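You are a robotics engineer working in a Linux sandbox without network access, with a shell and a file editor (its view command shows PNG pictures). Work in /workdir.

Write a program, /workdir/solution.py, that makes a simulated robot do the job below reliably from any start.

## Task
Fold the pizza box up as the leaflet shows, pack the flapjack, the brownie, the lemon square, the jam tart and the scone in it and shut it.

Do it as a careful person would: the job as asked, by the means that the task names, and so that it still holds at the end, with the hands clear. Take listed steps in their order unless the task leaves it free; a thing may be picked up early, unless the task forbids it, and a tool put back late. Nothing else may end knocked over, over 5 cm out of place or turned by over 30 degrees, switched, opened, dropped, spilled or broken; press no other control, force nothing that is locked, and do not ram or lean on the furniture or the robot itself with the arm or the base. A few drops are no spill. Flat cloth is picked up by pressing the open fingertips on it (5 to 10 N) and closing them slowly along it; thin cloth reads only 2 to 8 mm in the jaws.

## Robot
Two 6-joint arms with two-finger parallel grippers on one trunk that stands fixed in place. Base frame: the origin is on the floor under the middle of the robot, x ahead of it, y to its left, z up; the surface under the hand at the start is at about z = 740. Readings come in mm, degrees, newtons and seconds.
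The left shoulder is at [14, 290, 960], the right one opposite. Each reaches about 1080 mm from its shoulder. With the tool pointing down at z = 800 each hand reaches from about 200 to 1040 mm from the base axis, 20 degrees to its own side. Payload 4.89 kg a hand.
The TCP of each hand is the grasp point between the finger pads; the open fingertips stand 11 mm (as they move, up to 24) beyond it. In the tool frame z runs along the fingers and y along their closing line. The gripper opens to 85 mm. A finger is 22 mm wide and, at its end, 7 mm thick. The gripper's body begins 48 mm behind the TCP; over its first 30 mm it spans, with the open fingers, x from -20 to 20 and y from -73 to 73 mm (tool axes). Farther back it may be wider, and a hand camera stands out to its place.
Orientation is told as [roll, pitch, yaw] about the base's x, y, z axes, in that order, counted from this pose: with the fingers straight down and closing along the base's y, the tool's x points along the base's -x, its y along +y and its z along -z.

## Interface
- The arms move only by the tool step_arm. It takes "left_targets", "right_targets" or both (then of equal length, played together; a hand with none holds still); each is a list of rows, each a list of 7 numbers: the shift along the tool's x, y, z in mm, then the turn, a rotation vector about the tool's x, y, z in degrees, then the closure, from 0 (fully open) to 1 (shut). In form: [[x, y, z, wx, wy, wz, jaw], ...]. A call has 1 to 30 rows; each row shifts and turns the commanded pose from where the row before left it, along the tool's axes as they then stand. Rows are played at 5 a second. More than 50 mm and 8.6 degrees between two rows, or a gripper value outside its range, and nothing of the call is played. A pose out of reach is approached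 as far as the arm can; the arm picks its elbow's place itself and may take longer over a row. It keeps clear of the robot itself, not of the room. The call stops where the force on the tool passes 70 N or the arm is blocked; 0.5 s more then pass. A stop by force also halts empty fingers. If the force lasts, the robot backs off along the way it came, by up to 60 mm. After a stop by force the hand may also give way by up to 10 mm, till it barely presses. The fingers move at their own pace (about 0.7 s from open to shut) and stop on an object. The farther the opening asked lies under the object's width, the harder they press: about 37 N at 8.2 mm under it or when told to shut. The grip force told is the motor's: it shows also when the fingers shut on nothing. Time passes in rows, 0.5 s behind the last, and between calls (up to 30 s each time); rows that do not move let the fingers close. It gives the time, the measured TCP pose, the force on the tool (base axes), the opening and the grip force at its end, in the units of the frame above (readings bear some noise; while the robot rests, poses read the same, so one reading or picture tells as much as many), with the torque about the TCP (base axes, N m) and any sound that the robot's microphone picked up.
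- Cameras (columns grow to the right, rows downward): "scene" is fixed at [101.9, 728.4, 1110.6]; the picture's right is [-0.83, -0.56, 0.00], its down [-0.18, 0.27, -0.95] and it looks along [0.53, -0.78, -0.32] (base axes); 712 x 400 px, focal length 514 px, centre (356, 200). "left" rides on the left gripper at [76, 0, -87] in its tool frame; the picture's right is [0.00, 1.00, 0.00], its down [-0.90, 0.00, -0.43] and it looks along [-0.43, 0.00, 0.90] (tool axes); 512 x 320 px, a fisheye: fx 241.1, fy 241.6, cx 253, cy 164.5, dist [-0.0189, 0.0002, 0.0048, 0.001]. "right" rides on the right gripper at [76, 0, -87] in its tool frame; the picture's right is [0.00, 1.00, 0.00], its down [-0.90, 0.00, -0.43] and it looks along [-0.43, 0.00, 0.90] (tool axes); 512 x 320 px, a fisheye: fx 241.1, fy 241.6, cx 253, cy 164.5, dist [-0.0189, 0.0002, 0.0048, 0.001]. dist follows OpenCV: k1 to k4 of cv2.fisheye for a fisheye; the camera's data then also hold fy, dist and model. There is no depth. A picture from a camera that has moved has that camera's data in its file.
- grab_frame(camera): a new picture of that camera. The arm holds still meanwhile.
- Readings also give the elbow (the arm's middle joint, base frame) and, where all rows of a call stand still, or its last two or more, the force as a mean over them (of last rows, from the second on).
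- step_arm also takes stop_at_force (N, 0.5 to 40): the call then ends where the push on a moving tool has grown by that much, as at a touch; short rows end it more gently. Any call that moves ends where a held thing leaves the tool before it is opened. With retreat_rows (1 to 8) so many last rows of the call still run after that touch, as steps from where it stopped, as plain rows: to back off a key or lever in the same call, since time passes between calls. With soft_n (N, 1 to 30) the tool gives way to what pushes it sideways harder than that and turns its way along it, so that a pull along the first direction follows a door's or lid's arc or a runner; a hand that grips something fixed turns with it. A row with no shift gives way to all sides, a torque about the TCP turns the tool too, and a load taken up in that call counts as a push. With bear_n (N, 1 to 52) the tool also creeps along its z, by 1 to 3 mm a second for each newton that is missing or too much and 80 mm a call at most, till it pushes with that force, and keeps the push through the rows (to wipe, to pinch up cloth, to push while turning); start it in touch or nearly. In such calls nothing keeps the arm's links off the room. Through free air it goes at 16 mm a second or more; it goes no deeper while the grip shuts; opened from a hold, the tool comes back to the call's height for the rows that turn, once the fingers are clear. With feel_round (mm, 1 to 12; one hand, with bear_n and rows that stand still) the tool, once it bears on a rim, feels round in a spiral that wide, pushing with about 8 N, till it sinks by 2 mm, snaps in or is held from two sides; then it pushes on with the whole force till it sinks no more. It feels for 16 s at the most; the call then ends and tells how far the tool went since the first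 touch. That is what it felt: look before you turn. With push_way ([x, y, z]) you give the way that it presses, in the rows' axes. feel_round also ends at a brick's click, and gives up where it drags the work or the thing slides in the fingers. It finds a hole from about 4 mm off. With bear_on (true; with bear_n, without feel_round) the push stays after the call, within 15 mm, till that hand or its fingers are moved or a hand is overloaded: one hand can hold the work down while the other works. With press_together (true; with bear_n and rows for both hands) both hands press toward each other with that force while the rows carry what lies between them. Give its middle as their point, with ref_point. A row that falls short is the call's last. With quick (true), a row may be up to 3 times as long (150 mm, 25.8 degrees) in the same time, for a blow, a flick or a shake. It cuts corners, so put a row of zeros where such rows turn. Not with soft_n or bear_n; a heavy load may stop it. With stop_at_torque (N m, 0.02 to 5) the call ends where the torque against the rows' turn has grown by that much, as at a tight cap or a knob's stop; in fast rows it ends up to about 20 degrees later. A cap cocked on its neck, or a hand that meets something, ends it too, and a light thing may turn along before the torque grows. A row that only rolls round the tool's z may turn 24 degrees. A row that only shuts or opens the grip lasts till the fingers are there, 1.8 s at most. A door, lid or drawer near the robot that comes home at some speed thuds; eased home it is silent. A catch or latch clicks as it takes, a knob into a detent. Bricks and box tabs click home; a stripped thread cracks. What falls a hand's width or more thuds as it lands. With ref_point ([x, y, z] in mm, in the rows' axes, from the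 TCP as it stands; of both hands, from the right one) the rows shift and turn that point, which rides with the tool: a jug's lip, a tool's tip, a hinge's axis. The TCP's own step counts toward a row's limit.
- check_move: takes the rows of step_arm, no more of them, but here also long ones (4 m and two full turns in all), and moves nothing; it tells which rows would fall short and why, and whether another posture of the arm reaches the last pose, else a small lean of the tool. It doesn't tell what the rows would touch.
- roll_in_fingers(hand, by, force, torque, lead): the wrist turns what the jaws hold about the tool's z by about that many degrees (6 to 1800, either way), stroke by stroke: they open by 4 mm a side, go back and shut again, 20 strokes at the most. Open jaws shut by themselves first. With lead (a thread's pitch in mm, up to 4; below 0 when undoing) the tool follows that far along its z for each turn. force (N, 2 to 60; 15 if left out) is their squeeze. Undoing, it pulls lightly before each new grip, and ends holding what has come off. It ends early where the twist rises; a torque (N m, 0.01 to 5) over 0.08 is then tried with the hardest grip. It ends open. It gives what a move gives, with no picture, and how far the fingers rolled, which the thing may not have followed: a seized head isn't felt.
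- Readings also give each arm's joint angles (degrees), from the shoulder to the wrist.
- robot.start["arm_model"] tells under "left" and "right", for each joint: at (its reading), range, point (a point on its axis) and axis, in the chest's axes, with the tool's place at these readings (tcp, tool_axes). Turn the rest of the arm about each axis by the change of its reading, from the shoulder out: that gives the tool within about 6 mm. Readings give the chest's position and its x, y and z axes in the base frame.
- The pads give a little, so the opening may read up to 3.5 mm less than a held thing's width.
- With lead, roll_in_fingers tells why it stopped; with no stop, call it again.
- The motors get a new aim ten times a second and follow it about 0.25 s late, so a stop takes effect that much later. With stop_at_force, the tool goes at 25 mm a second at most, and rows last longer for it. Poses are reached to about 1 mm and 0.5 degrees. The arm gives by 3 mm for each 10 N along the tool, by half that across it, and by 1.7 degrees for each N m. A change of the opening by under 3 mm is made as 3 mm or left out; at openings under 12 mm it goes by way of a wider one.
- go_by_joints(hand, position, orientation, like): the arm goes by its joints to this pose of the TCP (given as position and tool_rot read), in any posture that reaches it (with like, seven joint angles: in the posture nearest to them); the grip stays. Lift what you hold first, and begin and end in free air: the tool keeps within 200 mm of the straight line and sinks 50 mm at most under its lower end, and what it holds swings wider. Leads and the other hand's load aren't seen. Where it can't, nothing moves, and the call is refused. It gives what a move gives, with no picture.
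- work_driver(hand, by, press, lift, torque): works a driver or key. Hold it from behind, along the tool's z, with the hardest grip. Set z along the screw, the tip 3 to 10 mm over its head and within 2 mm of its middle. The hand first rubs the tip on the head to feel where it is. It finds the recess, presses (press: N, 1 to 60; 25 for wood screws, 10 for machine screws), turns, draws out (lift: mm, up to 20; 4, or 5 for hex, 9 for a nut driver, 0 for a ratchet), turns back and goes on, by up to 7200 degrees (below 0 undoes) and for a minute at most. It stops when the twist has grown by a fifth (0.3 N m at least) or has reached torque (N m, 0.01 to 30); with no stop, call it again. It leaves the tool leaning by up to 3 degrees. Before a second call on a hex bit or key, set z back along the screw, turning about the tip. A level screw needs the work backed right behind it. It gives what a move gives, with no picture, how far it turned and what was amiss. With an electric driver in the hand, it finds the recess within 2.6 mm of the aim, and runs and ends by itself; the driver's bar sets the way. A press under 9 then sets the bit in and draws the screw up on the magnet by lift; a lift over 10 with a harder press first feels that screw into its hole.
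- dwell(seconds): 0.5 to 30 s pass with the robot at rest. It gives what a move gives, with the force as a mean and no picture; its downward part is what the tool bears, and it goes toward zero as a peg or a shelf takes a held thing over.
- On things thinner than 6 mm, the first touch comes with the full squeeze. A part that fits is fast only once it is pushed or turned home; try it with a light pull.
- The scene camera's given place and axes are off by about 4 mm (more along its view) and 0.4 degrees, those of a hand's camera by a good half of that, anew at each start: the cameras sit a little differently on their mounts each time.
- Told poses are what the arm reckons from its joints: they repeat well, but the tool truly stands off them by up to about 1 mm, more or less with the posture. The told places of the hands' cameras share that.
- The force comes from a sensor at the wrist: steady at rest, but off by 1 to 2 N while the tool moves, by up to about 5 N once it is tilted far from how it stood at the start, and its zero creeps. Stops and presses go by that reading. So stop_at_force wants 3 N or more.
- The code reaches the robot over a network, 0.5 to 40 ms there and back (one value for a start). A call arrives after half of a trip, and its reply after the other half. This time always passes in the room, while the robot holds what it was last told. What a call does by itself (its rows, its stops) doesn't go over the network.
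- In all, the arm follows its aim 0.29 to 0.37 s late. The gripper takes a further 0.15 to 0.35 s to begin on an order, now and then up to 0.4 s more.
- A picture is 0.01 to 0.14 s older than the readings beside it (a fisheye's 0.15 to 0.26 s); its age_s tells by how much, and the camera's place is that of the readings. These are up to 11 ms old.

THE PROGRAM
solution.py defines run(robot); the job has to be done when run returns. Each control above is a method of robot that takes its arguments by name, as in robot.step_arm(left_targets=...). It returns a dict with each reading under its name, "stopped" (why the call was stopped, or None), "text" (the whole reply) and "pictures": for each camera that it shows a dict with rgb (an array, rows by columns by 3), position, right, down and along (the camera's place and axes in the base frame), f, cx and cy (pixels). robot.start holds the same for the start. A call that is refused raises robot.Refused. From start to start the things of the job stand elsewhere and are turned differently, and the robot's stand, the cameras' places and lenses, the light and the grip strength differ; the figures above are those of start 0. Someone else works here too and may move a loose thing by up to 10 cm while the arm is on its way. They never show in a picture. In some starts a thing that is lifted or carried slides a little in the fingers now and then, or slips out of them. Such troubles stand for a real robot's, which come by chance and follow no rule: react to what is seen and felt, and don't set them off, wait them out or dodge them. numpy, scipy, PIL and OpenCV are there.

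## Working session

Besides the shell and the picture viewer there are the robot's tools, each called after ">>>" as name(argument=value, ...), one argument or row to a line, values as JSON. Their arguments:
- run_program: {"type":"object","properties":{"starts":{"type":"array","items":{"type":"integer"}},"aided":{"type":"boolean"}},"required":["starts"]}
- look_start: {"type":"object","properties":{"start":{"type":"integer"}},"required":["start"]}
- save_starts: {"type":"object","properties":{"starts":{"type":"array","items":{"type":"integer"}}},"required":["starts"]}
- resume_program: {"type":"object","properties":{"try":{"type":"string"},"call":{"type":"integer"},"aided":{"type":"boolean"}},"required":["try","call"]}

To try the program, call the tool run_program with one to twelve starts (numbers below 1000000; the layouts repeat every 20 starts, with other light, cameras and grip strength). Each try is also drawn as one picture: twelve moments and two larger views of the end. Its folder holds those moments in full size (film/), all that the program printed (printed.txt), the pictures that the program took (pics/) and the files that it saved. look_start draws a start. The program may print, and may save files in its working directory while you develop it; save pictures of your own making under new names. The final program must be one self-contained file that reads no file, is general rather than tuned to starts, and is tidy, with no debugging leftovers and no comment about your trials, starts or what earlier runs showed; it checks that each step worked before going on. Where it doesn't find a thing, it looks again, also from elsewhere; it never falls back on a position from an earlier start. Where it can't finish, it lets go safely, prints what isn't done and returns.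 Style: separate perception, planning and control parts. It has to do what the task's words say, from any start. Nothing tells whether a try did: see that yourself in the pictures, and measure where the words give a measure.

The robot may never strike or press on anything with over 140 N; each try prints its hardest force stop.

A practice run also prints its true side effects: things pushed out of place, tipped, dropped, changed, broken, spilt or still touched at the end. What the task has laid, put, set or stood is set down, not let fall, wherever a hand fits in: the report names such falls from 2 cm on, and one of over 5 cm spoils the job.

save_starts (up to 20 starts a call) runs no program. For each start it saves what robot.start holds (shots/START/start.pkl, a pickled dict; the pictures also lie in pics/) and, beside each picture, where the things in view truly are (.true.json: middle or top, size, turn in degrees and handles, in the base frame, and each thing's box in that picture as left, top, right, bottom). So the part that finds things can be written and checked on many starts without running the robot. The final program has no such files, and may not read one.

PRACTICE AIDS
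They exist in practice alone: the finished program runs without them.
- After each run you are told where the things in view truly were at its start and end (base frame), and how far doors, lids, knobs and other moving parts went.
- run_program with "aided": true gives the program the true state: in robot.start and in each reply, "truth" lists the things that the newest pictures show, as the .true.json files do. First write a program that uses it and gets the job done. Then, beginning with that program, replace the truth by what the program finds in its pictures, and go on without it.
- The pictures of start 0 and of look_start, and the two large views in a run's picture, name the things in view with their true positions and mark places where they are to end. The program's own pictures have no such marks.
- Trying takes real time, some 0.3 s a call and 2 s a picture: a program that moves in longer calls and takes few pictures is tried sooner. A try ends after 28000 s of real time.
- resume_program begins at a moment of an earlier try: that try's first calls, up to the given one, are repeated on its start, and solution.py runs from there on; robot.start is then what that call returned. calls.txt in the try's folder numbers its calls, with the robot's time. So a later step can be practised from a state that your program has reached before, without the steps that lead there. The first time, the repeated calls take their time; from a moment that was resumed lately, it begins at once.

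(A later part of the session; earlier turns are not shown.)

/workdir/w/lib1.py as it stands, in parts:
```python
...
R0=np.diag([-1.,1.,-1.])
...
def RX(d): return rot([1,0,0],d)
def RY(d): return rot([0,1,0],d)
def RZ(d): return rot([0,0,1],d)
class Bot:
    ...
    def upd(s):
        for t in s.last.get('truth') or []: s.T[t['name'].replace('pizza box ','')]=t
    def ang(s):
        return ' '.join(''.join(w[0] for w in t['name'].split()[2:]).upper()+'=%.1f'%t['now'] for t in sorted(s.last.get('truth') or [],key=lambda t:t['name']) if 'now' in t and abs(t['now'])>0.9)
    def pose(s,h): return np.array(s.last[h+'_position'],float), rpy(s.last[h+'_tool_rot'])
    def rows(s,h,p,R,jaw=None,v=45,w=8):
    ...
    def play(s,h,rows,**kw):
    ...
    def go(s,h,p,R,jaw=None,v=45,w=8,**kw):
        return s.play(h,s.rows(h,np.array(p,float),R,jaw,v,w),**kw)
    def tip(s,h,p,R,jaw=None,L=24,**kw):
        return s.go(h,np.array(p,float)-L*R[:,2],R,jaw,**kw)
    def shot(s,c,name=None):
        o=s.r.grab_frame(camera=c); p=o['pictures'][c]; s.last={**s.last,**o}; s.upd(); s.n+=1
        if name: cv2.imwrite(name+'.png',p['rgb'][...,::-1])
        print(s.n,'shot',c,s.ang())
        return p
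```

>>> resume_program(
  try="003_start14",
  call=14,
  aided=true,
)

```text
start 14: the program ran to its end; ended at 162 s after 115 calls; force stops 0; side effects: bake box is still touched; picture: runs/013_start14/film.png
truly, at the start (base frame, mm): pizza box middle [445.0, 200.0, 741.0], turned -180.0 degrees; flapjack middle [381.0, -394.0, 753.0], turned 111.0 degrees; pizza box inside top [445.0, 198.0, 743.0], turned -180.0 degrees; brownie middle [395.0, -324.0, 754.0], turned 117.0 degrees; lemon square middle [463.0, -345.0, 754.0], turned 123.0 degrees; jam tart middle [478.0, -276.0, 753.0], turned 129.0 degrees; scone middle [546.0, -296.0, 754.0], turned 135.0 degrees; box leaflet middle [730.0, 49.0, 873.0], turned -89.0 degrees; pizza box left back ear middle [555.0, 85.0, 741.0], turned to 0.0 degrees (shut 90.0, open 0.0); pizza box left side middle [556.0, 200.0, 741.0], turned to 0.0 degrees (shut 90.0, open 0.0); pizza box back wall middle [445.0, 84.0, 741.0], turned to -0.0 degrees (shut 90.0, open 0.0); pizza box left lid wing middle [546.0, -30.0, 741.0], turned to 0.0 degrees (shut 90.0, open 0.0); cake tray middle [450.0, -322.0, 746.0], turned -59.0 degrees; pizza box lid middle [445.0, -26.0, 741.0], turned to 0.0 degrees (shut 90.0, open 0.0); pizza box left front ear middle [555.0, 317.0, 741.0], turned to -0.0 degrees (shut 90.0, open 0.0); pizza box right back ear middle [335.0, 85.0, 741.0], turned to 0.0 degrees (shut 90.0, open 0.0)
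truly, at the end (base frame, mm): pizza box middle [446.0, 200.0, 741.0], turned 180.0 degrees; flapjack middle [381.0, -394.0, 753.0], turned 111.0 degrees; pizza box inside top [446.0, 198.0, 743.0], turned 180.0 degrees; brownie middle [395.0, -324.0, 754.0], turned 117.0 degrees; jam tart middle [478.0, -276.0, 753.0], turned 129.0 degrees; scone middle [546.0, -296.0, 754.0], turned 135.0 degrees; pizza box right side middle [335.0, 200.0, 741.0], turned to 0.0 degrees (shut 90.0, open 0.0); pizza box right front ear middle [336.0, 317.0, 742.0], turned to 0.0 degrees (shut 90.0, open 0.0); pizza box back wall middle [446.0, 84.0, 741.0], turned to 0.0 degrees (shut 90.0, open 0.0); pizza box right back ear middle [336.0, 85.0, 742.0], turned to 0.0 degrees (shut 90.0, open 0.0); pizza box left side middle [557.0, 200.0, 742.0], turned to 0.0 degrees (shut 90.0, open 0.0); pizza box front wall middle [446.0, 316.0, 742.0], turned to -0.0 degrees (shut 90.0, open 0.0); pizza box left back ear middle [557.0, 85.0, 741.0], turned to 0.0 degrees (shut 90.0, open 0.0); pizza box wall top middle [446.0, 343.0, 742.0], turned to -0.0 degrees (shut 90.0, open 0.0); pizza box inner wall middle [446.0, 370.0, 742.0], turned to -0.0 degrees (shut 90.0, open 0.0); pizza box lid middle [446.0, -26.0, 742.0], turned to -0.0 degrees (shut 90.0, open 0.0)
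truly, parts that move: pizza box left back ear turns from 90 (shut) to 0 (open) degrees: 0 at the start, 0 to 0 on the way, 0 at the end; pizza box left side turns from 90 (shut) to 0 (open) degrees: 0 at the start, 0 to 0 on the way, 0 at the end; pizza box back wall turns from 90 (shut) to 0 (open) degrees: -0 at the start, -0 to -0 on the way, 0 at the end; pizza box left lid wing turns from 90 (shut) to 0 (open) degrees: 0 at the start, 0 to 0 on the way, 0 at the end; pizza box lid turns from 90 (shut) to 0 (open) degrees: 0 at the start, 0 to 0 on the way, -0 at the end; pizza box left front ear turns from 90 (shut) to 0 (open) degrees: -0 at the start, -0 to -0 on the way, -0 at the end; pizza box right back ear turns from 90 (shut) to 0 (open) degrees: 0 at the start, 0 to 0 on the way, 0 at the end; pizza box right side turns from 90 (shut) to 0 (open) degrees: 0 at the start, 0 to 1.7 on the way, 0 at the end
STOP stopped in row 14 (left hand): the force on the tool changed by as much as 
0 ['2.4N z=0.00', '5.6N z=0.00', '8.6N z=-0.10']
STOP stopped in row 13 (left hand): the force on the tool changed by as much as 
y10 ['2.2N z=0.37', '5.4N z=0.27', '8.2N z=0.28']
STOP stopped in row 14 (left hand): the force on the tool changed by as much as 
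y20 ['2.9N z=1.26', '5.8N z=1.26', '8.6N z=1.28']
STOP stopped in row 13 (left hand): the force on the tool changed by as much as 
x10 ['2.5N z=1.66', '6.0N z=1.66', '9.0N z=1.56']
STOP stopped in row 11 (left hand): the force on the tool changed by as much as 
x20 ['2.8N z=3.46', '5.8N z=3.46', '9.0N z=3.46']
STOP stopped in row 7 (left hand): the force on the tool changed by as much as w
x45 ['2.7N z=7.73', '6.5N z=7.70', '10.4N z=7.79']
STOP stopped in row 14 (left hand): the force on the tool changed by as much as 
0 ['3.1N z=-0.10', '6.0N z=-0.10', '8.9N z=-0.20']
STOP stopped in row 10 (left hand): the force on the tool changed by as much as 
[-0.5  0.2  5.4] [20.8 71.  26.7]
[ 2.2 -0.   5.1] [ 2.1 -0.   4.7] [19.6 71.2 26.8] [446.0, 200.0, 741.0]
[ 2.1 -0.1  3.9] [ 2.2 -0.1  3.9] [17.9 71.3 26.8] [446.0, 200.0, 741.0]
[ 2.2 -0.2  4. ] [2.2 0.  4. ] [16.4 71.1 26.6] [446.0, 200.0, 741.0]
[2.6 0.1 4.2] [2.4 0.1 4.2] [14.1 70.9 26.6] [446.0, 200.0, 741.0]
0 0 [-6.3 -0.5  1.7] [-131.4   39.6    0.5] 
0 3 [-5.6  0.6 -0.6] [-131.4   39.6    2.1] RS=1.7
0 5 [-0.6 -0.2  0. ] [-129.4   39.3    4. ] 
1 0 [-4.7 -1.9  0.7] [-131.4   39.4    0.5] 
1 3 [-0.1 -0.2 -0.2] [-130.    40.1    2.9] 
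2 0 [-3.1  0.6  4.6] [-130.7   39.1    2.2] 
2 3 [-0.3 -0.3 -0.2] [-129.8   39.7    3.6] 
3 0 [-2.  -1.3  3.6] [-130.7   39.2    2.4] 
3 3 [-0.  -0.3  0.1] [-129.8   39.8    3.7]
```

```bash
cd /workdir
cat w/lib1.py > solution.py; cat >> solution.py <<'E'
def run(robot):
    b=Bot(robot); b.quiet=True
    c=np.array(b.T['pizza box']['centre'])*[1,1,0]+[0,0,740]
    Rh=b.pose('right')[1]
    b.play('right',[[0,0,0,0,0,0,1]]*5,bear_n=45,bear_on=True,push_way=[float(v) for v in Rh.T@[0,0,-1]])
    def still(n=2):
        b.play('left',[[0,0,0,0,0,0,b.jaw['left']]]*n); return np.array(b.last['left_mean force'])
    R1=RZ(-90)@R0
    for nm,R,off,jaw,dl,v in [('inner',RY(-3)@R1,[0,-42.6,11.5],0.,2,2),('inner',RY(-3)@R1,[0,-42.6,11.5],0.,4,8),('outer',R1,[0,6.5,24],1.,3,8),('outer',R1,[0,6.5,24],1.,6,8),('narrow',R0,[-11,0,24],1.,2.5,8),('narrow',R0,[-11,0,24],1.,4,8)]:
        off=np.array(off)
        def pt(p,**k): return b.go('left',c+p-R@off,R,jaw,**k)
        def cur(): 
            p,Rm=b.pose('left'); return p+Rm@off-c
        y=55
        pt([-139,y,20]); f0=still(); pt([-139,y,4]); pt([-139,y,-3],v=1,stop_at_force=3); z=cur()[2]+.3
        ex=b.T['pizza box']['centre'][0]-c[0]
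        pt([-139,y,z+.5]); pt([-135+ex+dl,y,z],v=2); f=still()-f0
        print(nm,dl,v,'z',round(z,1),f,cur())
        r=48.5-dl; rows=[]
        for a in np.arange(1,25.1,v*1.2):
            rows+=b.rows('left',c+[-86.5+ex-r*np.cos(np.radians(a)),y,z+r*np.sin(np.radians(a))]-R@off,R)
        b.play('left',rows); f=still()-f0
        print('   ->',f,cur(),b.ang(),b.T['pizza box']['centre'])
        pt([-150,y,25]); print('   rel',b.ang())
        if b.T['right side']['now']>5: break
E
```

```text
(no output)
```

>>> resume_program(
  try="003_start14",
  call=14,
  aided=true,
)

```text
start 14: the program ran to its end; ended at 96 s after 61 calls; force stops 0; side effects: bake box is still touched; picture: runs/014_start14/film.png
truly, at the start (base frame, mm): pizza box middle [445.0, 200.0, 741.0], turned -180.0 degrees; flapjack middle [381.0, -394.0, 753.0], turned 111.0 degrees; pizza box inside top [445.0, 198.0, 743.0], turned -180.0 degrees; brownie middle [395.0, -324.0, 754.0], turned 117.0 degrees; lemon square middle [463.0, -345.0, 754.0], turned 123.0 degrees; jam tart middle [478.0, -276.0, 753.0], turned 129.0 degrees; scone middle [546.0, -296.0, 754.0], turned 135.0 degrees; box leaflet middle [730.0, 49.0, 873.0], turned -89.0 degrees; pizza box left back ear middle [555.0, 85.0, 741.0], turned to 0.0 degrees (shut 90.0, open 0.0); pizza box left side middle [556.0, 200.0, 741.0], turned to 0.0 degrees (shut 90.0, open 0.0); pizza box back wall middle [445.0, 84.0, 741.0], turned to -0.0 degrees (shut 90.0, open 0.0); pizza box left lid wing middle [546.0, -30.0, 741.0], turned to 0.0 degrees (shut 90.0, open 0.0); cake tray middle [450.0, -322.0, 746.0], turned -59.0 degrees; pizza box lid middle [445.0, -26.0, 741.0], turned to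 0.0 degrees (shut 90.0, open 0.0); pizza box left front ear middle [555.0, 317.0, 741.0], turned to -0.0 degrees (shut 90.0, open 0.0); pizza box right back ear middle [335.0, 85.0, 741.0], turned to 0.0 degrees (shut 90.0, open 0.0)
truly, at the end (base frame, mm): pizza box middle [447.0, 200.0, 741.0], turned 180.0 degrees; flapjack middle [381.0, -394.0, 753.0], turned 111.0 degrees; pizza box inside top [447.0, 198.0, 743.0], turned 180.0 degrees; brownie middle [395.0, -324.0, 754.0], turned 117.0 degrees; jam tart middle [478.0, -276.0, 753.0], turned 129.0 degrees; scone middle [546.0, -296.0, 754.0], turned 135.0 degrees; pizza box right side middle [337.0, 200.0, 742.0], turned to 0.2 degrees (shut 90.0, open 0.0); pizza box back wall middle [447.0, 84.0, 741.0], turned to 0.0 degrees (shut 90.0, open 0.0); pizza box right front ear middle [337.0, 318.0, 742.0], turned to 0.0 degrees (shut 90.0, open 0.0); pizza box right back ear middle [336.0, 85.0, 742.0], turned to 0.0 degrees (shut 90.0, open 0.0); pizza box left side middle [558.0, 200.0, 742.0], turned to 0.0 degrees (shut 90.0, open 0.0); pizza box front wall middle [448.0, 316.0, 742.0], turned to -0.0 degrees (shut 90.0, open 0.0); pizza box left back ear middle [557.0, 85.0, 742.0], turned to 0.0 degrees (shut 90.0, open 0.0); pizza box wall top middle [448.0, 343.0, 742.0], turned to -0.0 degrees (shut 90.0, open 0.0); pizza box lid middle [446.0, -26.0, 742.0], turned to -0.0 degrees (shut 90.0, open 0.0); pizza box right lid wing middle [346.0, -29.0, 741.0], turned to 0.0 degrees (shut 90.0, open 0.0)
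truly, parts that move: pizza box left back ear turns from 90 (shut) to 0 (open) degrees: 0 at the start, 0 to 0 on the way, 0 at the end; pizza box left side turns from 90 (shut) to 0 (open) degrees: 0 at the start, 0 to 0 on the way, 0 at the end; pizza box back wall turns from 90 (shut) to 0 (open) degrees: -0 at the start, -0 to -0 on the way, 0 at the end; pizza box left lid wing turns from 90 (shut) to 0 (open) degrees: 0 at the start, 0 to 0 on the way, 0 at the end; pizza box lid turns from 90 (shut) to 0 (open) degrees: 0 at the start, 0 to 0 on the way, -0 at the end; pizza box left front ear turns from 90 (shut) to 0 (open) degrees: -0 at the start, -0 to -0 on the way, -0 at the end; pizza box right back ear turns from 90 (shut) to 0 (open) degrees: 0 at the start, 0 to 0 on the way, 0 at the end; pizza box right side turns from 90 (shut) to 0 (open) degrees: 0 at the start, 0 to 14.8 on the way, 0.2 at the end
STOP stopped in row 7 (left hand): the force on the tool changed by as much as w
inner 2 2 z 0.2 [-2.3 -0.8 -0.3] [-134.1   54.7    0.1]
   -> [ 0.1  0.7 -0.4] [-129.    54.4   18.5] RS=1.4 [446.0, 200.0, 741.0]
   rel RS=1.4
STOP stopped in row 6 (left hand): the force on the tool changed by as much as w
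inner 4 8 z 0.2 [-9.4  0.1 -0.2] [-133.3   55.1   -0.4]
   -> [ 0.1  0.2 -0.6] [-127.5   54.9   15.7]  [446.0, 200.0, 741.0]
   rel 
STOP stopped in row 6 (left hand): the force on the tool changed by as much as w
outer 3 8 z 0.4 [-4.3 -0.2  0.6] [-132.6   54.9   -0.1]
   -> [-0.4  0.1  0. ] [-128.3   55.5   16.2]  [446.0, 200.0, 741.0]
   rel 
STOP stopped in row 6 (left hand): the force on the tool changed by as much as w
outer 6 8 z 0.8 [-9.9 -2.3  2.5] [-131.7   54.9    0. ]
   -> [-9.4 -0.1 -3. ] [-129.5   55.2   12. ] RS=14.8 [447.0, 200.0, 741.0]
   rel 
STOP stopped in row 6 (left hand): the force on the tool changed by as much as w
narrow 2.5 8 z 0.3 [-7.  -1.3  2.2] [-132.6   55.4   -0.2]
   -> [ 0.4 -0.4 -0.2] [-127.3   56.1   15.9]  [447.0, 200.0, 741.0]
   rel 
STOP stopped in row 6 (left hand): the force on the tool changed by as much as w
narrow 4 8 z 0.4 [-9.6 -1.2  2.2] [-132.5   55.    -0.2]
   -> [-0.2 -0.3 -0.3] [-125.5   55.5   15.7]  [447.0, 200.0, 741.0]
   rel
```

```bash
cd /workdir; cat w/lib1.py > solution.py; cat >> solution.py <<'E'
def run(robot):
    b=Bot(robot); b.quiet=True
    c=np.array(b.T['pizza box']['centre'])*[1,1,0]+[0,0,740]
    Rh=RX(40)@R0
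    b.tip('right',c+[-40,-20,15],Rh); b.cmd['right']=b.pose('right'); b.tip('right',c+[0,-30,15],Rh); b.tip('right',c+[0,-30,7],Rh)
    b.play('right',[[0,0,0,0,0,0,1]]*5,bear_n=45,bear_on=True,push_way=[float(v) for v in Rh.T@[0,0,-1]])
    def still(n=2):
        b.play('left',[[0,0,0,0,0,0,b.jaw['left']]]*n); return np.array(b.last['left_mean force'])
    R=RZ(-90)@R0; off=np.array([0,6.5,24]); jaw=1.
    def pt(p,**k): return b.go('left',c+p-R@off,R,jaw,**k)
    def cur(): 
        p,Rm=b.pose('left'); return p+Rm@off-c
    y=55; dl=8
    pt([-139,y,20]); f0=still(); pt([-139,y,4]); pt([-139,y,-3],v=1,stop_at_force=3); z=cur()[2]+.3
    pt([-139,y,z+.5]); pt([-135+dl,y,z],v=2); f=still()-f0
    def rep(tag):
        f=still()-f0; a=np.radians(b.T['right side']['now']); p=cur()
        print(tag,f,p,b.ang(),'M~',round(-f[0]*(p[2]-1)+f[2]*(p[0]+86.5)),b.T['pizza box']['centre'])
    rep('in')
    r=48.5-dl
    for a in [6,12,18,24,30,36,42,50]:
        a=np.radians(a); pt([-86.5-48.5*np.cos(a)+dl*(1-a*.7),y,z+48.5*np.sin(a)],v=3); rep('lift')
    b.shot('right')
    p=cur()
    for k in range(1,6):
        pt(p+[-3*k,0,0],v=3); rep('back')
E
```

```text
(no output)
```

>>> resume_program(
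  try="003_start14",
  call=14,
  aided=true,
)

```text
start 14: the program ran to its end; ended at 62 s after 39 calls; force stops 0; side effects: bake box is still touched; picture: runs/015_start14/film.png
truly, at the start (base frame, mm): pizza box middle [445.0, 200.0, 741.0], turned -180.0 degrees; flapjack middle [381.0, -394.0, 753.0], turned 111.0 degrees; pizza box inside top [445.0, 198.0, 743.0], turned -180.0 degrees; brownie middle [395.0, -324.0, 754.0], turned 117.0 degrees; lemon square middle [463.0, -345.0, 754.0], turned 123.0 degrees; jam tart middle [478.0, -276.0, 753.0], turned 129.0 degrees; scone middle [546.0, -296.0, 754.0], turned 135.0 degrees; box leaflet middle [730.0, 49.0, 873.0], turned -89.0 degrees; pizza box left back ear middle [555.0, 85.0, 741.0], turned to 0.0 degrees (shut 90.0, open 0.0); pizza box left side middle [556.0, 200.0, 741.0], turned to 0.0 degrees (shut 90.0, open 0.0); pizza box back wall middle [445.0, 84.0, 741.0], turned to -0.0 degrees (shut 90.0, open 0.0); pizza box left lid wing middle [546.0, -30.0, 741.0], turned to 0.0 degrees (shut 90.0, open 0.0); cake tray middle [450.0, -322.0, 746.0], turned -59.0 degrees; pizza box lid middle [445.0, -26.0, 741.0], turned to 0.0 degrees (shut 90.0, open 0.0); pizza box left front ear middle [555.0, 317.0, 741.0], turned to -0.0 degrees (shut 90.0, open 0.0); pizza box right back ear middle [335.0, 85.0, 741.0], turned to 0.0 degrees (shut 90.0, open 0.0)
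truly, at the end (base frame, mm): pizza box middle [447.0, 200.0, 741.0], turned 180.0 degrees; flapjack middle [381.0, -394.0, 753.0], turned 111.0 degrees; pizza box inside top [447.0, 198.0, 743.0], turned 180.0 degrees; brownie middle [395.0, -324.0, 754.0], turned 117.0 degrees; lemon square middle [463.0, -345.0, 754.0], turned 123.0 degrees; jam tart middle [478.0, -276.0, 753.0], turned 129.0 degrees; scone middle [546.0, -296.0, 754.0], turned 135.0 degrees; pizza box back wall middle [447.0, 84.0, 741.0], turned to 0.0 degrees (shut 90.0, open 0.0); pizza box right side middle [336.0, 200.0, 742.0], turned to 0.0 degrees (shut 90.0, open 0.0); pizza box right front ear middle [337.0, 318.0, 742.0], turned to 0.0 degrees (shut 90.0, open 0.0); pizza box left side middle [558.0, 199.0, 742.0], turned to 0.0 degrees (shut 90.0, open 0.0); pizza box left back ear middle [557.0, 84.0, 742.0], turned to 0.0 degrees (shut 90.0, open 0.0); pizza box right back ear middle [336.0, 85.0, 742.0], turned to 0.0 degrees (shut 90.0, open 0.0); pizza box front wall middle [447.0, 316.0, 742.0], turned to -0.0 degrees (shut 90.0, open 0.0); pizza box wall top middle [448.0, 343.0, 742.0], turned to -0.0 degrees (shut 90.0, open 0.0); pizza box lid middle [446.0, -26.0, 741.0], turned to -0.0 degrees (shut 90.0, open 0.0)
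truly, parts that move: pizza box left back ear turns from 90 (shut) to 0 (open) degrees: 0 at the start, 0 to 0 on the way, 0 at the end; pizza box left side turns from 90 (shut) to 0 (open) degrees: 0 at the start, 0 to 0 on the way, 0 at the end; pizza box back wall turns from 90 (shut) to 0 (open) degrees: -0 at the start, -0 to -0 on the way, 0 at the end; pizza box left lid wing turns from 90 (shut) to 0 (open) degrees: 0 at the start, 0 to 0 on the way, 0 at the end; pizza box lid turns from 90 (shut) to 0 (open) degrees: 0 at the start, 0 to 0 on the way, -0 at the end; pizza box left front ear turns from 90 (shut) to 0 (open) degrees: -0 at the start, -0 to -0 on the way, 0 at the end; pizza box right back ear turns from 90 (shut) to 0 (open) degrees: 0 at the start, 0 to 0 on the way, 0 at the end; pizza box right side turns from 90 (shut) to 0 (open) degrees: 0 at the start, 0 to 10.1 on the way, 0 at the end
STOP stopped in row 7 (left hand): the force on the tool changed by as much as w
in [-13.2   1.5   6.5] [-131.8   55.9    0.2]  M~ -305 [446.0, 200.0, 741.0]
lift [-9.8  2.7 -1.2] [-131.5   56.1    3.5] RS=4.1 M~ 77 [447.0, 200.0, 741.0]
lift [-8.4  2.3 -2.4] [-130.3   56.1    8.5] RS=10.1 M~ 170 [447.0, 200.0, 741.0]
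lift [-0.   0.3 -0.2] [-126.1   55.5   14.8]  M~ 7 [447.0, 200.0, 741.0]
lift [ 0.2  0.3 -0.3] [-125.1   55.9   19.5]  M~ 10 [447.0, 200.0, 741.0]
lift [-0.1  0.2 -0.4] [-122.9   55.    24.3]  M~ 18 [447.0, 200.0, 741.0]
lift [ 0.2  0.4 -0.1] [-121.5   55.9   28.3]  M~ -4 [447.0, 200.0, 741.0]
lift [ 0.   0.3 -0.3] [-118.7   55.9   32.4]  M~ 10 [447.0, 200.0, 741.0]
lift [-0.1  0.4 -0.4] [-114.4   55.3   37.1]  M~ 16 [447.0, 200.0, 741.0]
29 shot right 
back [ 0.3  0.4 -0.4] [-117.1   55.3   37.5]  M~ 0 [447.0, 200.0, 741.0]
back [0.5 0.1 0. ] [-119.7   55.2   36.9]  M~ -19 [447.0, 200.0, 741.0]
back [0.6 0.4 0.1] [-122.9   55.4   36.9]  M~ -26 [447.0, 200.0, 741.0]
back [0.8 0.7 0.1] [-125.7   55.4   37.3]  M~ -33 [447.0, 200.0, 741.0]
back [0.6 0.5 0.2] [-129.1   55.2   36.8]  M~ -28 [447.0, 200.0, 741.0]
```

```bash
cd /workdir; head -8 runs/015_start14/calls.txt; cat w/lib1.py > solution.py; cat >> solution.py <<'E'
def run(robot):
    b=Bot(robot); b.quiet=True
    c=np.array([445,200,740.])
    def still(n=2):
        b.play('left',[[0,0,0,0,0,0,b.jaw['left']]]*n); return np.array(b.last['left_mean force'])
    R1=RZ(-90)@R0
    for nm,R,off,jaw,dl in [('inner',RY(-3)@R1,[0,-42.6,11.5],0.,5),('narrow',R0,[-11,0,24],1.,5)]:
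        off=np.array(off)
        def pt(p,**k): return b.go('left',c+p-R@off,R,jaw,**k)
        def cur(): 
            p,Rm=b.pose('left'); return p+Rm@off-c
        def rep(tag):
            f=still()-f0; a=np.radians(b.T['right side']['now']); p=cur()
            N=-f[0]*np.cos(a)+f[2]*np.sin(a); T=-f[0]*np.sin(a)-f[2]*np.cos(a)
            print(tag,f,p,b.ang(),'N %.1f T %.1f'%(N,T),b.T['pizza box']['centre']); return N
        y=55
        pt([-139,y,20]); f0=still(); pt([-139,y,4]); pt([-139,y,-3],v=1,stop_at_force=3); z=cur()[2]+.3
        ex=b.T['pizza box']['centre'][0]-c[0]
        pt([-139,y,z+.5]); pt([-135+ex+dl,y,z],v=2); rep(nm)
        r=48.5-dl
        for a in [4,8,11,14,17,20,24,28,32,36,42,50]:
            a=np.radians(a); pt([-86.5+ex-48.5*np.cos(a)+dl+1,y,z+48.5*np.sin(a)],v=3)
            if rep('lift')<2: break
        else: break
        pt([-150,y,25])
E
```

```text
1 2.0 s step_arm
2 3.2 s step_arm
3 4.6 s step_arm
4 5.8 s step_arm
5 6.6 s step_arm
6 7.4 s step_arm
7 8.3 s step_arm
8 10.2 s step_arm
```

>>> resume_program(
  try="015_start14",
  call=18,
  aided=true,
)

```text
start 14: the program ran to its end; ended at 65 s after 32 calls; force stops 0; side effects: bake box is still touched; picture: runs/016_start14/film.png
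truly, at the start (base frame, mm): pizza box middle [445.0, 200.0, 741.0], turned -180.0 degrees; flapjack middle [381.0, -394.0, 753.0], turned 111.0 degrees; pizza box inside top [445.0, 198.0, 743.0], turned -180.0 degrees; brownie middle [395.0, -324.0, 754.0], turned 117.0 degrees; lemon square middle [463.0, -345.0, 754.0], turned 123.0 degrees; jam tart middle [478.0, -276.0, 753.0], turned 129.0 degrees; scone middle [546.0, -296.0, 754.0], turned 135.0 degrees; box leaflet middle [730.0, 49.0, 873.0], turned -89.0 degrees; pizza box left back ear middle [555.0, 85.0, 741.0], turned to 0.0 degrees (shut 90.0, open 0.0); pizza box left side middle [556.0, 200.0, 741.0], turned to 0.0 degrees (shut 90.0, open 0.0); pizza box back wall middle [445.0, 84.0, 741.0], turned to -0.0 degrees (shut 90.0, open 0.0); pizza box left lid wing middle [546.0, -30.0, 741.0], turned to 0.0 degrees (shut 90.0, open 0.0); cake tray middle [450.0, -322.0, 746.0], turned -59.0 degrees; pizza box lid middle [445.0, -26.0, 741.0], turned to 0.0 degrees (shut 90.0, open 0.0); pizza box left front ear middle [555.0, 317.0, 741.0], turned to -0.0 degrees (shut 90.0, open 0.0); pizza box right back ear middle [335.0, 85.0, 741.0], turned to 0.0 degrees (shut 90.0, open 0.0)
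truly, at the end (base frame, mm): pizza box middle [448.0, 200.0, 741.0], turned 179.0 degrees; flapjack middle [381.0, -394.0, 753.0], turned 111.0 degrees; pizza box inside top [448.0, 198.0, 743.0], turned 179.0 degrees; brownie middle [395.0, -324.0, 754.0], turned 117.0 degrees; jam tart middle [478.0, -276.0, 753.0], turned 129.0 degrees; scone middle [546.0, -296.0, 754.0], turned 135.0 degrees; pizza box back wall middle [447.0, 84.0, 741.0], turned to 0.0 degrees (shut 90.0, open 0.0); pizza box right side middle [338.0, 201.0, 741.0], turned to 0.0 degrees (shut 90.0, open 0.0); pizza box right front ear middle [339.0, 318.0, 742.0], turned to 0.0 degrees (shut 90.0, open 0.0); pizza box left side middle [559.0, 199.0, 742.0], turned to 0.0 degrees (shut 90.0, open 0.0); pizza box left back ear middle [558.0, 84.0, 742.0], turned to 0.0 degrees (shut 90.0, open 0.0); pizza box right back ear middle [337.0, 86.0, 742.0], turned to 0.0 degrees (shut 90.0, open 0.0); pizza box front wall middle [449.0, 316.0, 742.0], turned to -0.0 degrees (shut 90.0, open 0.0); pizza box lid middle [446.0, -26.0, 741.0], turned to -0.0 degrees (shut 90.0, open 0.0); pizza box wall top middle [450.0, 343.0, 742.0], turned to -0.0 degrees (shut 90.0, open 0.0); pizza box left front ear middle [560.0, 316.0, 742.0], turned to 0.0 degrees (shut 90.0, open 0.0)
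truly, parts that move: pizza box left back ear turns from 90 (shut) to 0 (open) degrees: 0 at the start, 0 to 0 on the way, 0 at the end; pizza box left side turns from 90 (shut) to 0 (open) degrees: 0 at the start, 0 to 0 on the way, 0 at the end; pizza box back wall turns from 90 (shut) to 0 (open) degrees: -0 at the start, -0 to -0 on the way, 0 at the end; pizza box left lid wing turns from 90 (shut) to 0 (open) degrees: 0 at the start, 0 to 0 on the way, 0 at the end; pizza box lid turns from 90 (shut) to 0 (open) degrees: 0 at the start, 0 to 0 on the way, -0 at the end; pizza box left front ear turns from 90 (shut) to 0 (open) degrees: -0 at the start, -0 to -0 on the way, 0 at the end; pizza box right back ear turns from 90 (shut) to 0 (open) degrees: 0 at the start, 0 to 0 on the way, 0 at the end; pizza box right side turns from 90 (shut) to 0 (open) degrees: 0 at the start, 0 to 9.3 on the way, 0 at the end
STOP stopped in row 7 (left hand): the force on the tool changed by as much as w
inner [-8.6  0.5  0.3] [-133.5   55.4   -0.3]  N 8.6 T -0.3 [446.0, 200.0, 741.0]
lift [-9.4  3.2 -1.1] [-132.7   55.6    2.9] RS=3.6 N 9.3 T 1.7 [446.0, 200.0, 741.0]
lift [-9.2  3.6 -1.8] [-131.8   55.7    5.7] RS=6.8 N 8.9 T 2.9 [447.0, 200.0, 741.0]
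lift [-6.7  1.3 -2.4] [-131.1   55.3    7.9] RS=9.3 N 6.2 T 3.5 [447.0, 200.0, 741.0]
lift [ 0.4  0.1 -0.3] [-127.9   55.1   11.6]  N -0.4 T 0.3 [447.0, 200.0, 741.0]
STOP stopped in row 7 (left hand): the force on the tool changed by as much as w
narrow [-11.7  -1.5   5.3] [-132.1   54.7   -0.4]  N 11.7 T -5.3 [447.0, 200.0, 741.0]
lift [-11.5   1.3  -0.9] [-131.6   55.     1.7] RS=2.3 N 11.5 T 1.4 [448.0, 200.0, 741.0]
lift [-10.8   1.   -1.9] [-130.7   55.5    4.8] RS=6.1 N 10.5 T 3.0 [448.0, 200.0, 741.0]
lift [-10.8   1.8  -1.7] [-130.1   55.5    7.4] RS=9.2 N 10.3 T 3.4 [448.0, 200.0, 741.0]
lift [-0.2  0.1  0.2] [-126.3   54.8   11.3]  N 0.2 T -0.2 [448.0, 200.0, 741.0]
```

```bash
cd /workdir; cat w/lib1.py > solution.py; cat >> solution.py <<'E'
def run(robot):
    b=Bot(robot); b.quiet=True
    c=np.array([445,200,740.])
    Rh=RX(40)@R0
    b.tip('right',c+[-40,-20,15],Rh); b.cmd['right']=b.pose('right'); b.tip('right',c+[45,10,15],Rh); b.tip('right',c+[45,10,7],Rh)
    b.play('right',[[0,0,0,0,0,0,1]]*5,bear_n=45,bear_on=True,push_way=[float(v) for v in Rh.T@[0,0,-1]])
    def still(n=2):
        b.play('left',[[0,0,0,0,0,0,b.jaw['left']]]*n); return np.array(b.last['left_mean force'])
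    R1=RZ(-90)@R0
    for nm,R,off,jaw,dl in [('inner',RY(-3)@R1,[0,-42.6,11.5],0.,6)]:
        off=np.array(off)
        def pt(p,**k): return b.go('left',c+p-R@off,R,jaw,**k)
        def cur(): 
            p,Rm=b.pose('left'); return p+Rm@off-c
        def rep(tag):
            f=still()-f0; a=np.radians(b.T['right side']['now']); p=cur()
            N=-f[0]*np.cos(a)+f[2]*np.sin(a); T=-f[0]*np.sin(a)-f[2]*np.cos(a)
            print(tag,f,p,b.ang(),'N %.1f T %.1f'%(N,T),b.T['pizza box']['centre'],b.T['pizza box']['yaw'],b.last['left_finger_gap']); return np.hypot(N,T)
        y=15
        pt([-139,y,20]); f0=still(); pt([-139,y,4]); pt([-139,y,-3],v=1,stop_at_force=3); z=cur()[2]+.3
        ex=b.T['pizza box']['centre'][0]-c[0]
        pt([-139,y,z+.5]); pt([-135+ex+dl,y,z],v=2); rep(nm)
        for a in [4,8,11,14,17,20,24,28,32,36,42,50]:
            a=np.radians(a); pt([-86.5+ex-(48.5-dl-1)*np.cos(a)+2*np.sin(a),y,z+47*np.sin(a)],v=3)
            if rep('lift')<2: break
    b.shot('right')
E
```

```text
(no output)
```

>>> resume_program(
  try="003_start14",
  call=14,
  aided=true,
)

```text
start 14: the program ran to its end; ended at 50 s after 26 calls; force stops 0; side effects: bake box is still touched; picture: runs/017_start14/film.png
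truly, at the start (base frame, mm): pizza box middle [445.0, 200.0, 741.0], turned -180.0 degrees; flapjack middle [381.0, -394.0, 753.0], turned 111.0 degrees; pizza box inside top [445.0, 198.0, 743.0], turned -180.0 degrees; brownie middle [395.0, -324.0, 754.0], turned 117.0 degrees; lemon square middle [463.0, -345.0, 754.0], turned 123.0 degrees; jam tart middle [478.0, -276.0, 753.0], turned 129.0 degrees; scone middle [546.0, -296.0, 754.0], turned 135.0 degrees; box leaflet middle [730.0, 49.0, 873.0], turned -89.0 degrees; pizza box left back ear middle [555.0, 85.0, 741.0], turned to 0.0 degrees (shut 90.0, open 0.0); pizza box left side middle [556.0, 200.0, 741.0], turned to 0.0 degrees (shut 90.0, open 0.0); pizza box back wall middle [445.0, 84.0, 741.0], turned to -0.0 degrees (shut 90.0, open 0.0); pizza box left lid wing middle [546.0, -30.0, 741.0], turned to 0.0 degrees (shut 90.0, open 0.0); cake tray middle [450.0, -322.0, 746.0], turned -59.0 degrees; pizza box lid middle [445.0, -26.0, 741.0], turned to 0.0 degrees (shut 90.0, open 0.0); pizza box left front ear middle [555.0, 317.0, 741.0], turned to -0.0 degrees (shut 90.0, open 0.0); pizza box right back ear middle [335.0, 85.0, 741.0], turned to 0.0 degrees (shut 90.0, open 0.0)
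truly, at the end (base frame, mm): pizza box middle [447.0, 200.0, 741.0], turned -180.0 degrees; flapjack middle [381.0, -394.0, 753.0], turned 111.0 degrees; pizza box inside top [447.0, 198.0, 743.0], turned -180.0 degrees; brownie middle [395.0, -324.0, 754.0], turned 117.0 degrees; lemon square middle [463.0, -345.0, 754.0], turned 123.0 degrees; jam tart middle [478.0, -276.0, 753.0], turned 129.0 degrees; scone middle [546.0, -296.0, 754.0], turned 135.0 degrees; pizza box right side middle [337.0, 199.0, 743.0], turned to 3.4 degrees (shut 90.0, open 0.0); pizza box left side middle [558.0, 200.0, 741.0], turned to 0.0 degrees (shut 90.0, open 0.0); pizza box right front ear middle [336.0, 317.0, 743.0], turned to 0.0 degrees (shut 90.0, open 0.0); pizza box back wall middle [448.0, 84.0, 741.0], turned to 0.0 degrees (shut 90.0, open 0.0); pizza box left back ear middle [558.0, 85.0, 742.0], turned to 0.0 degrees (shut 90.0, open 0.0); pizza box front wall middle [447.0, 316.0, 742.0], turned to 0.0 degrees (shut 90.0, open 0.0); pizza box right back ear middle [337.0, 84.0, 743.0], turned to 0.0 degrees (shut 90.0, open 0.0); pizza box left front ear middle [557.0, 318.0, 742.0], turned to 0.0 degrees (shut 90.0, open 0.0); pizza box wall top middle [447.0, 343.0, 742.0], turned to -0.0 degrees (shut 90.0, open 0.0)
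truly, parts that move: pizza box left back ear turns from 90 (shut) to 0 (open) degrees: 0 at the start, 0 to 0 on the way, 0 at the end; pizza box left side turns from 90 (shut) to 0 (open) degrees: 0 at the start, 0 to 0 on the way, 0 at the end; pizza box back wall turns from 90 (shut) to 0 (open) degrees: -0 at the start, -0 to -0 on the way, 0 at the end; pizza box left lid wing turns from 90 (shut) to 0 (open) degrees: 0 at the start, 0 to 0 on the way, 0 at the end; pizza box lid turns from 90 (shut) to 0 (open) degrees: 0 at the start, 0 to 0 on the way, -0 at the end; pizza box left front ear turns from 90 (shut) to 0 (open) degrees: -0 at the start, -0 to -0 on the way, 0 at the end; pizza box right back ear turns from 90 (shut) to 0 (open) degrees: 0 at the start, 0 to 0 on the way, 0 at the end; pizza box right side turns from 90 (shut) to 0 (open) degrees: 0 at the start, 0 to 18.2 on the way, 3.4 at the end
STOP stopped in row 7 (left hand): the force on the tool changed by as much as w
inner [-13.2   1.5   1.6] [-133.4   14.8   -0.3]  N 13.2 T -1.6 [446.0, 200.0, 741.0] -180.0 85.7
lift [-13.8   0.9  -0.6] [-132.4   14.9    1.9] RS=2.8 N 13.8 T 1.2 [446.0, 200.0, 741.0] -180.0 85.7
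lift [-12.1   1.2  -1.2] [-132.    14.9    5.1] RS=6.6 N 11.9 T 2.6 [447.0, 200.0, 741.0] -180.0 85.7
lift [-12.1   1.1  -1.5] [-131.4   14.7    6.7] RS=8.9 N 11.7 T 3.4 [447.0, 200.0, 741.0] -180.0 85.7
lift [-11.5   1.2  -2.1] [-130.6   14.9   10. ] RS=12.6 N 10.7 T 4.6 [447.0, 200.0, 741.0] -180.0 85.7
lift [-11.3   1.1  -2.4] [-130.1   14.7   11.5] RS=14.8 N 10.3 T 5.2 [447.0, 200.0, 741.0] -180.0 85.7
lift [-10.9   1.   -1.9] [-129.1   14.9   14.5] RS=18.2 N 9.8 T 5.2 [447.0, 200.0, 741.0] -180.0 85.7
lift [ 0.2 -0.  -0.3] [-123.6   15.1   18.3] RS=3.4 N -0.2 T 0.3 [447.0, 200.0, 741.0] -180.0 85.3
26 shot right RS=3.4
```

```bash
cd /workdir
cat w/lib1.py > solution.py; cat >> solution.py <<'E'
def run(robot):
    b=Bot(robot); b.quiet=True
    c=np.array([445,200,740.])
    def still(n=2):
        b.play('left',[[0,0,0,0,0,0,b.jaw['left']]]*n); return np.array(b.last['left_mean force'])
    R=RY(-3)@RZ(-90)@R0; off=np.array([0,-42.6,11.5]); jaw=0.
    def pt(p,**k): return b.go('left',c+p-R@off,R,jaw,**k)
    def cur(): 
        p,Rm=b.pose('left'); return p+Rm@off-c
    def rep(tag):
        f=still()-f0; a=np.radians(b.T['right side']['now']); p=cur()
        N=-f[0]*np.cos(a)+f[2]*np.sin(a); T=-f[0]*np.sin(a)-f[2]*np.cos(a)
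        print(tag,f,p,b.ang(),'N %.1f T %.1f'%(N,T),b.T['pizza box']['centre'],b.T['pizza box']['yaw'],b.last['clock']); return np.hypot(N,T)
    y=45; z=.8; ex=1.5; dl=5
    pt([-139,15,20]); pt([-139,y,20]); f0=still(); pt([-139,y,z+.5]); pt([-135+ex+dl,y,z],v=2); rep('in')
    for a in [10,18,26,34,42,50]:
        a=np.radians(a); pt([-86.5+ex-(48.5-dl-1)*np.cos(a),y,z+44*np.sin(a)-3],v=3)
        if rep('lift')<1: return
    for x in [-105,-95,-87,-78,-70]:
        pt([x,y,33],v=3); rep('push')
        pt([x-22,y,33],v=5); rep('  back')
    b.last=robot.dwell(seconds=30); b.upd(); rep('wait')
    b.last=robot.dwell(seconds=30); b.upd(); rep('wait')
    b.shot('right')
E
```

```text
(no output)
```

>>> resume_program(
  try="017_start14",
  call=40,
  aided=true,
)

```text
start 14: the program ran to its end; ended at 163 s after 43 calls; force stops 0; side effects: bake box is still touched; picture: runs/018_start14/film.png
truly, at the start (base frame, mm): pizza box middle [445.0, 200.0, 741.0], turned -180.0 degrees; flapjack middle [381.0, -394.0, 753.0], turned 111.0 degrees; pizza box inside top [445.0, 198.0, 743.0], turned -180.0 degrees; brownie middle [395.0, -324.0, 754.0], turned 117.0 degrees; lemon square middle [463.0, -345.0, 754.0], turned 123.0 degrees; jam tart middle [478.0, -276.0, 753.0], turned 129.0 degrees; scone middle [546.0, -296.0, 754.0], turned 135.0 degrees; box leaflet middle [730.0, 49.0, 873.0], turned -89.0 degrees; pizza box left back ear middle [555.0, 85.0, 741.0], turned to 0.0 degrees (shut 90.0, open 0.0); pizza box left side middle [556.0, 200.0, 741.0], turned to 0.0 degrees (shut 90.0, open 0.0); pizza box back wall middle [445.0, 84.0, 741.0], turned to -0.0 degrees (shut 90.0, open 0.0); pizza box left lid wing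 middle [546.0, -30.0, 741.0], turned to 0.0 degrees (shut 90.0, open 0.0); cake tray middle [450.0, -322.0, 746.0], turned -59.0 degrees; pizza box lid middle [445.0, -26.0, 741.0], turned to 0.0 degrees (shut 90.0, open 0.0); pizza box left front ear middle [555.0, 317.0, 741.0], turned to -0.0 degrees (shut 90.0, open 0.0); pizza box right back ear middle [335.0, 85.0, 741.0], turned to 0.0 degrees (shut 90.0, open 0.0)
truly, at the end (base frame, mm): pizza box middle [448.0, 200.0, 741.0], turned -180.0 degrees; flapjack middle [381.0, -394.0, 753.0], turned 111.0 degrees; pizza box inside top [448.0, 199.0, 743.0], turned -180.0 degrees; brownie middle [395.0, -324.0, 754.0], turned 117.0 degrees; lemon square middle [463.0, -345.0, 754.0], turned 123.0 degrees; jam tart middle [478.0, -276.0, 753.0], turned 129.0 degrees; scone middle [546.0, -296.0, 754.0], turned 135.0 degrees; pizza box left side middle [559.0, 201.0, 741.0], turned to 0.0 degrees (shut 90.0, open 0.0); pizza box right side middle [340.0, 200.0, 752.0], turned to 25.4 degrees (shut 90.0, open 0.0); pizza box right front ear middle [340.0, 317.0, 752.0], turned to 0.0 degrees (shut 90.0, open 0.0); pizza box front wall middle [448.0, 316.0, 742.0], turned to 0.0 degrees (shut 90.0, open 0.0); pizza box wall top middle [448.0, 343.0, 742.0], turned to -0.0 degrees (shut 90.0, open 0.0); pizza box back wall middle [449.0, 84.0, 741.0], turned to 0.0 degrees (shut 90.0, open 0.0); pizza box left back ear middle [559.0, 85.0, 742.0], turned to 0.0 degrees (shut 90.0, open 0.0); pizza box left front ear middle [559.0, 318.0, 742.0], turned to -0.0 degrees (shut 90.0, open 0.0); pizza box inner wall middle [448.0, 370.0, 742.0], turned to -0.0 degrees (shut 90.0, open 0.0)
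truly, parts that move: pizza box left back ear turns from 90 (shut) to 0 (open) degrees: 0 at the start, 0 to 0 on the way, 0 at the end; pizza box left side turns from 90 (shut) to 0 (open) degrees: 0 at the start, 0 to 0 on the way, 0 at the end; pizza box back wall turns from 90 (shut) to 0 (open) degrees: -0 at the start, -0 to -0 on the way, 0 at the end; pizza box left lid wing turns from 90 (shut) to 0 (open) degrees: 0 at the start, 0 to 0 on the way, 0 at the end; pizza box lid turns from 90 (shut) to 0 (open) degrees: 0 at the start, 0 to 0 on the way, -0 at the end; pizza box left front ear turns from 90 (shut) to 0 (open) degrees: -0 at the start, -0 to -0 on the way, -0 at the end; pizza box right back ear turns from 90 (shut) to 0 (open) degrees: 0 at the start, 0 to 0 on the way, 0 at the end; pizza box right side turns from 90 (shut) to 0 (open) degrees: 0 at the start, 0 to 54.7 on the way, 25.4 at the end
in [-8.7 -0.3  0.8] [-131.8   44.5    0.9] RS=3.3 N 8.8 T -0.3 [448.0, 200.0, 741.0] -180.0 56.6
lift [-11.1  -1.1   0.1] [-131.2   44.5    5.5] RS=8.6 N 10.9 T 1.6 [448.0, 200.0, 741.0] -180.0 58.6
lift [-12.3   1.5  -0.8] [-129.8   44.7   11. ] RS=15.8 N 11.6 T 4.2 [448.0, 200.0, 741.0] -180.0 60.8
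lift [-11.9  -0.5  -1.2] [-127.9   44.4   16.7] RS=22.0 N 10.6 T 5.5 [448.0, 200.0, 741.0] -180.0 63.0
lift [-11.6   0.5   0.3] [-125.1   44.5   22.3] RS=29.4 N 10.3 T 5.5 [448.0, 200.0, 741.0] -180.0 65.3
lift [-12.1   0.6   2.8] [-121.1   44.6   28.2] RS=37.9 N 11.2 T 5.2 [448.0, 200.0, 741.0] -180.0 67.5
lift [-11.9  -0.2   4.7] [-117.1   44.7   32.9] RS=45.2 N 11.7 T 5.1 [448.0, 200.0, 741.0] -180.0 69.7
push [-16.6   1.1  15.4] [-110.8   44.6   38.1] RS=54.7 N 22.2 T 4.7 [448.0, 200.0, 741.0] -180.0 71.9
  back [ 0.7  0.4 -0.1] [-127.2   44.4   33.2] RS=25.5 N -0.7 T -0.2 [448.0, 200.0, 741.0] -180.0 74.6
push [-0.4  0.2  0.2] [-95.5  44.9  32.8] RS=25.5 N 0.5 T -0.0 [448.0, 200.0, 741.0] -180.0 78.4
  back [0.5 0.1 0.2] [-117.2   44.6   32.1] RS=25.5 N -0.3 T -0.4 [448.0, 200.0, 741.0] -180.0 81.0
push [-0.4  0.5  0.3] [-87.1  44.7  31.6] RS=25.5 N 0.5 T -0.1 [448.0, 200.0, 741.0] -180.0 84.7
  back [0.5 0.5 0.2] [-108.8   44.2   31.9] RS=25.5 N -0.3 T -0.4 [448.0, 200.0, 741.0] -180.0 87.3
push [-0.1  0.2  0.4] [-78.4  44.7  32. ] RS=25.5 N 0.3 T -0.3 [448.0, 200.0, 741.0] -180.0 91.1
  back [0.5 0.2 0.2] [-100.4   44.5   31.7] RS=25.5 N -0.4 T -0.4 [448.0, 200.0, 741.0] -180.0 93.7
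push [-0.5  0.3  0.2] [-70.3  44.7  31.4] RS=25.5 N 0.6 T 0.0 [448.0, 200.0, 741.0] -180.0 97.3
  back [0.6 0.3 0.1] [-92.   44.3  31.6] RS=25.5 N -0.5 T -0.3 [448.0, 200.0, 741.0] -180.0 100.0
wait [0.6 0.3 0. ] [-92.   44.3  31.6] RS=25.4 N -0.5 T -0.3 [448.0, 200.0, 741.0] -180.0 131.5
wait [0.6 0.3 0. ] [-92.   44.3  31.6] RS=25.4 N -0.6 T -0.3 [448.0, 200.0, 741.0] -180.0 163.0
41 shot right RS=25.4
```

```bash
cd /workdir; python3 - <<'E'
t=open('solution.py').read()
t=t[:t.index("    y=45; z=.8")]+'''    y=45; hx=-86.5+2.5
    pt([-140,y,32]); pt([-140,y,5]); f0=still()
    def at(a):
        a=np.radians(a)
        if a<np.pi/2: return [hx-48.5*np.cos(a)-1.4*np.sin(a),y,48.5*np.sin(a)-15]
        return [hx-33/np.tan(a)-1.4/np.sin(a),y,33+1.4]
    def sweep(a0,a1):
        rows=[]
        for a in np.linspace(a0,a1,int(abs(a1-a0)/5)+2)[1:]: rows+=b.rows('left',c+at(a)-R@off,R)
        b.play('left',rows)
    cur_a=22; pt(at(22))
    for A in [45,70,90,110,125,135]:
        sweep(cur_a,A); rep('fold %d'%A)
        cur_a=max(22,A-20); sweep(A,cur_a); rep('   -20')
        a2=max(22,A-60); sweep(cur_a,a2); cur_a=a2; rep('   free')
    b.last=robot.dwell(seconds=30); b.upd(); rep('wait')
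    b.shot('right')
'''
open('solution.py','w').write(t)
E
tail -1 runs/018_start14/calls.txt
```

```text
83 163.0 s grab_frame
```

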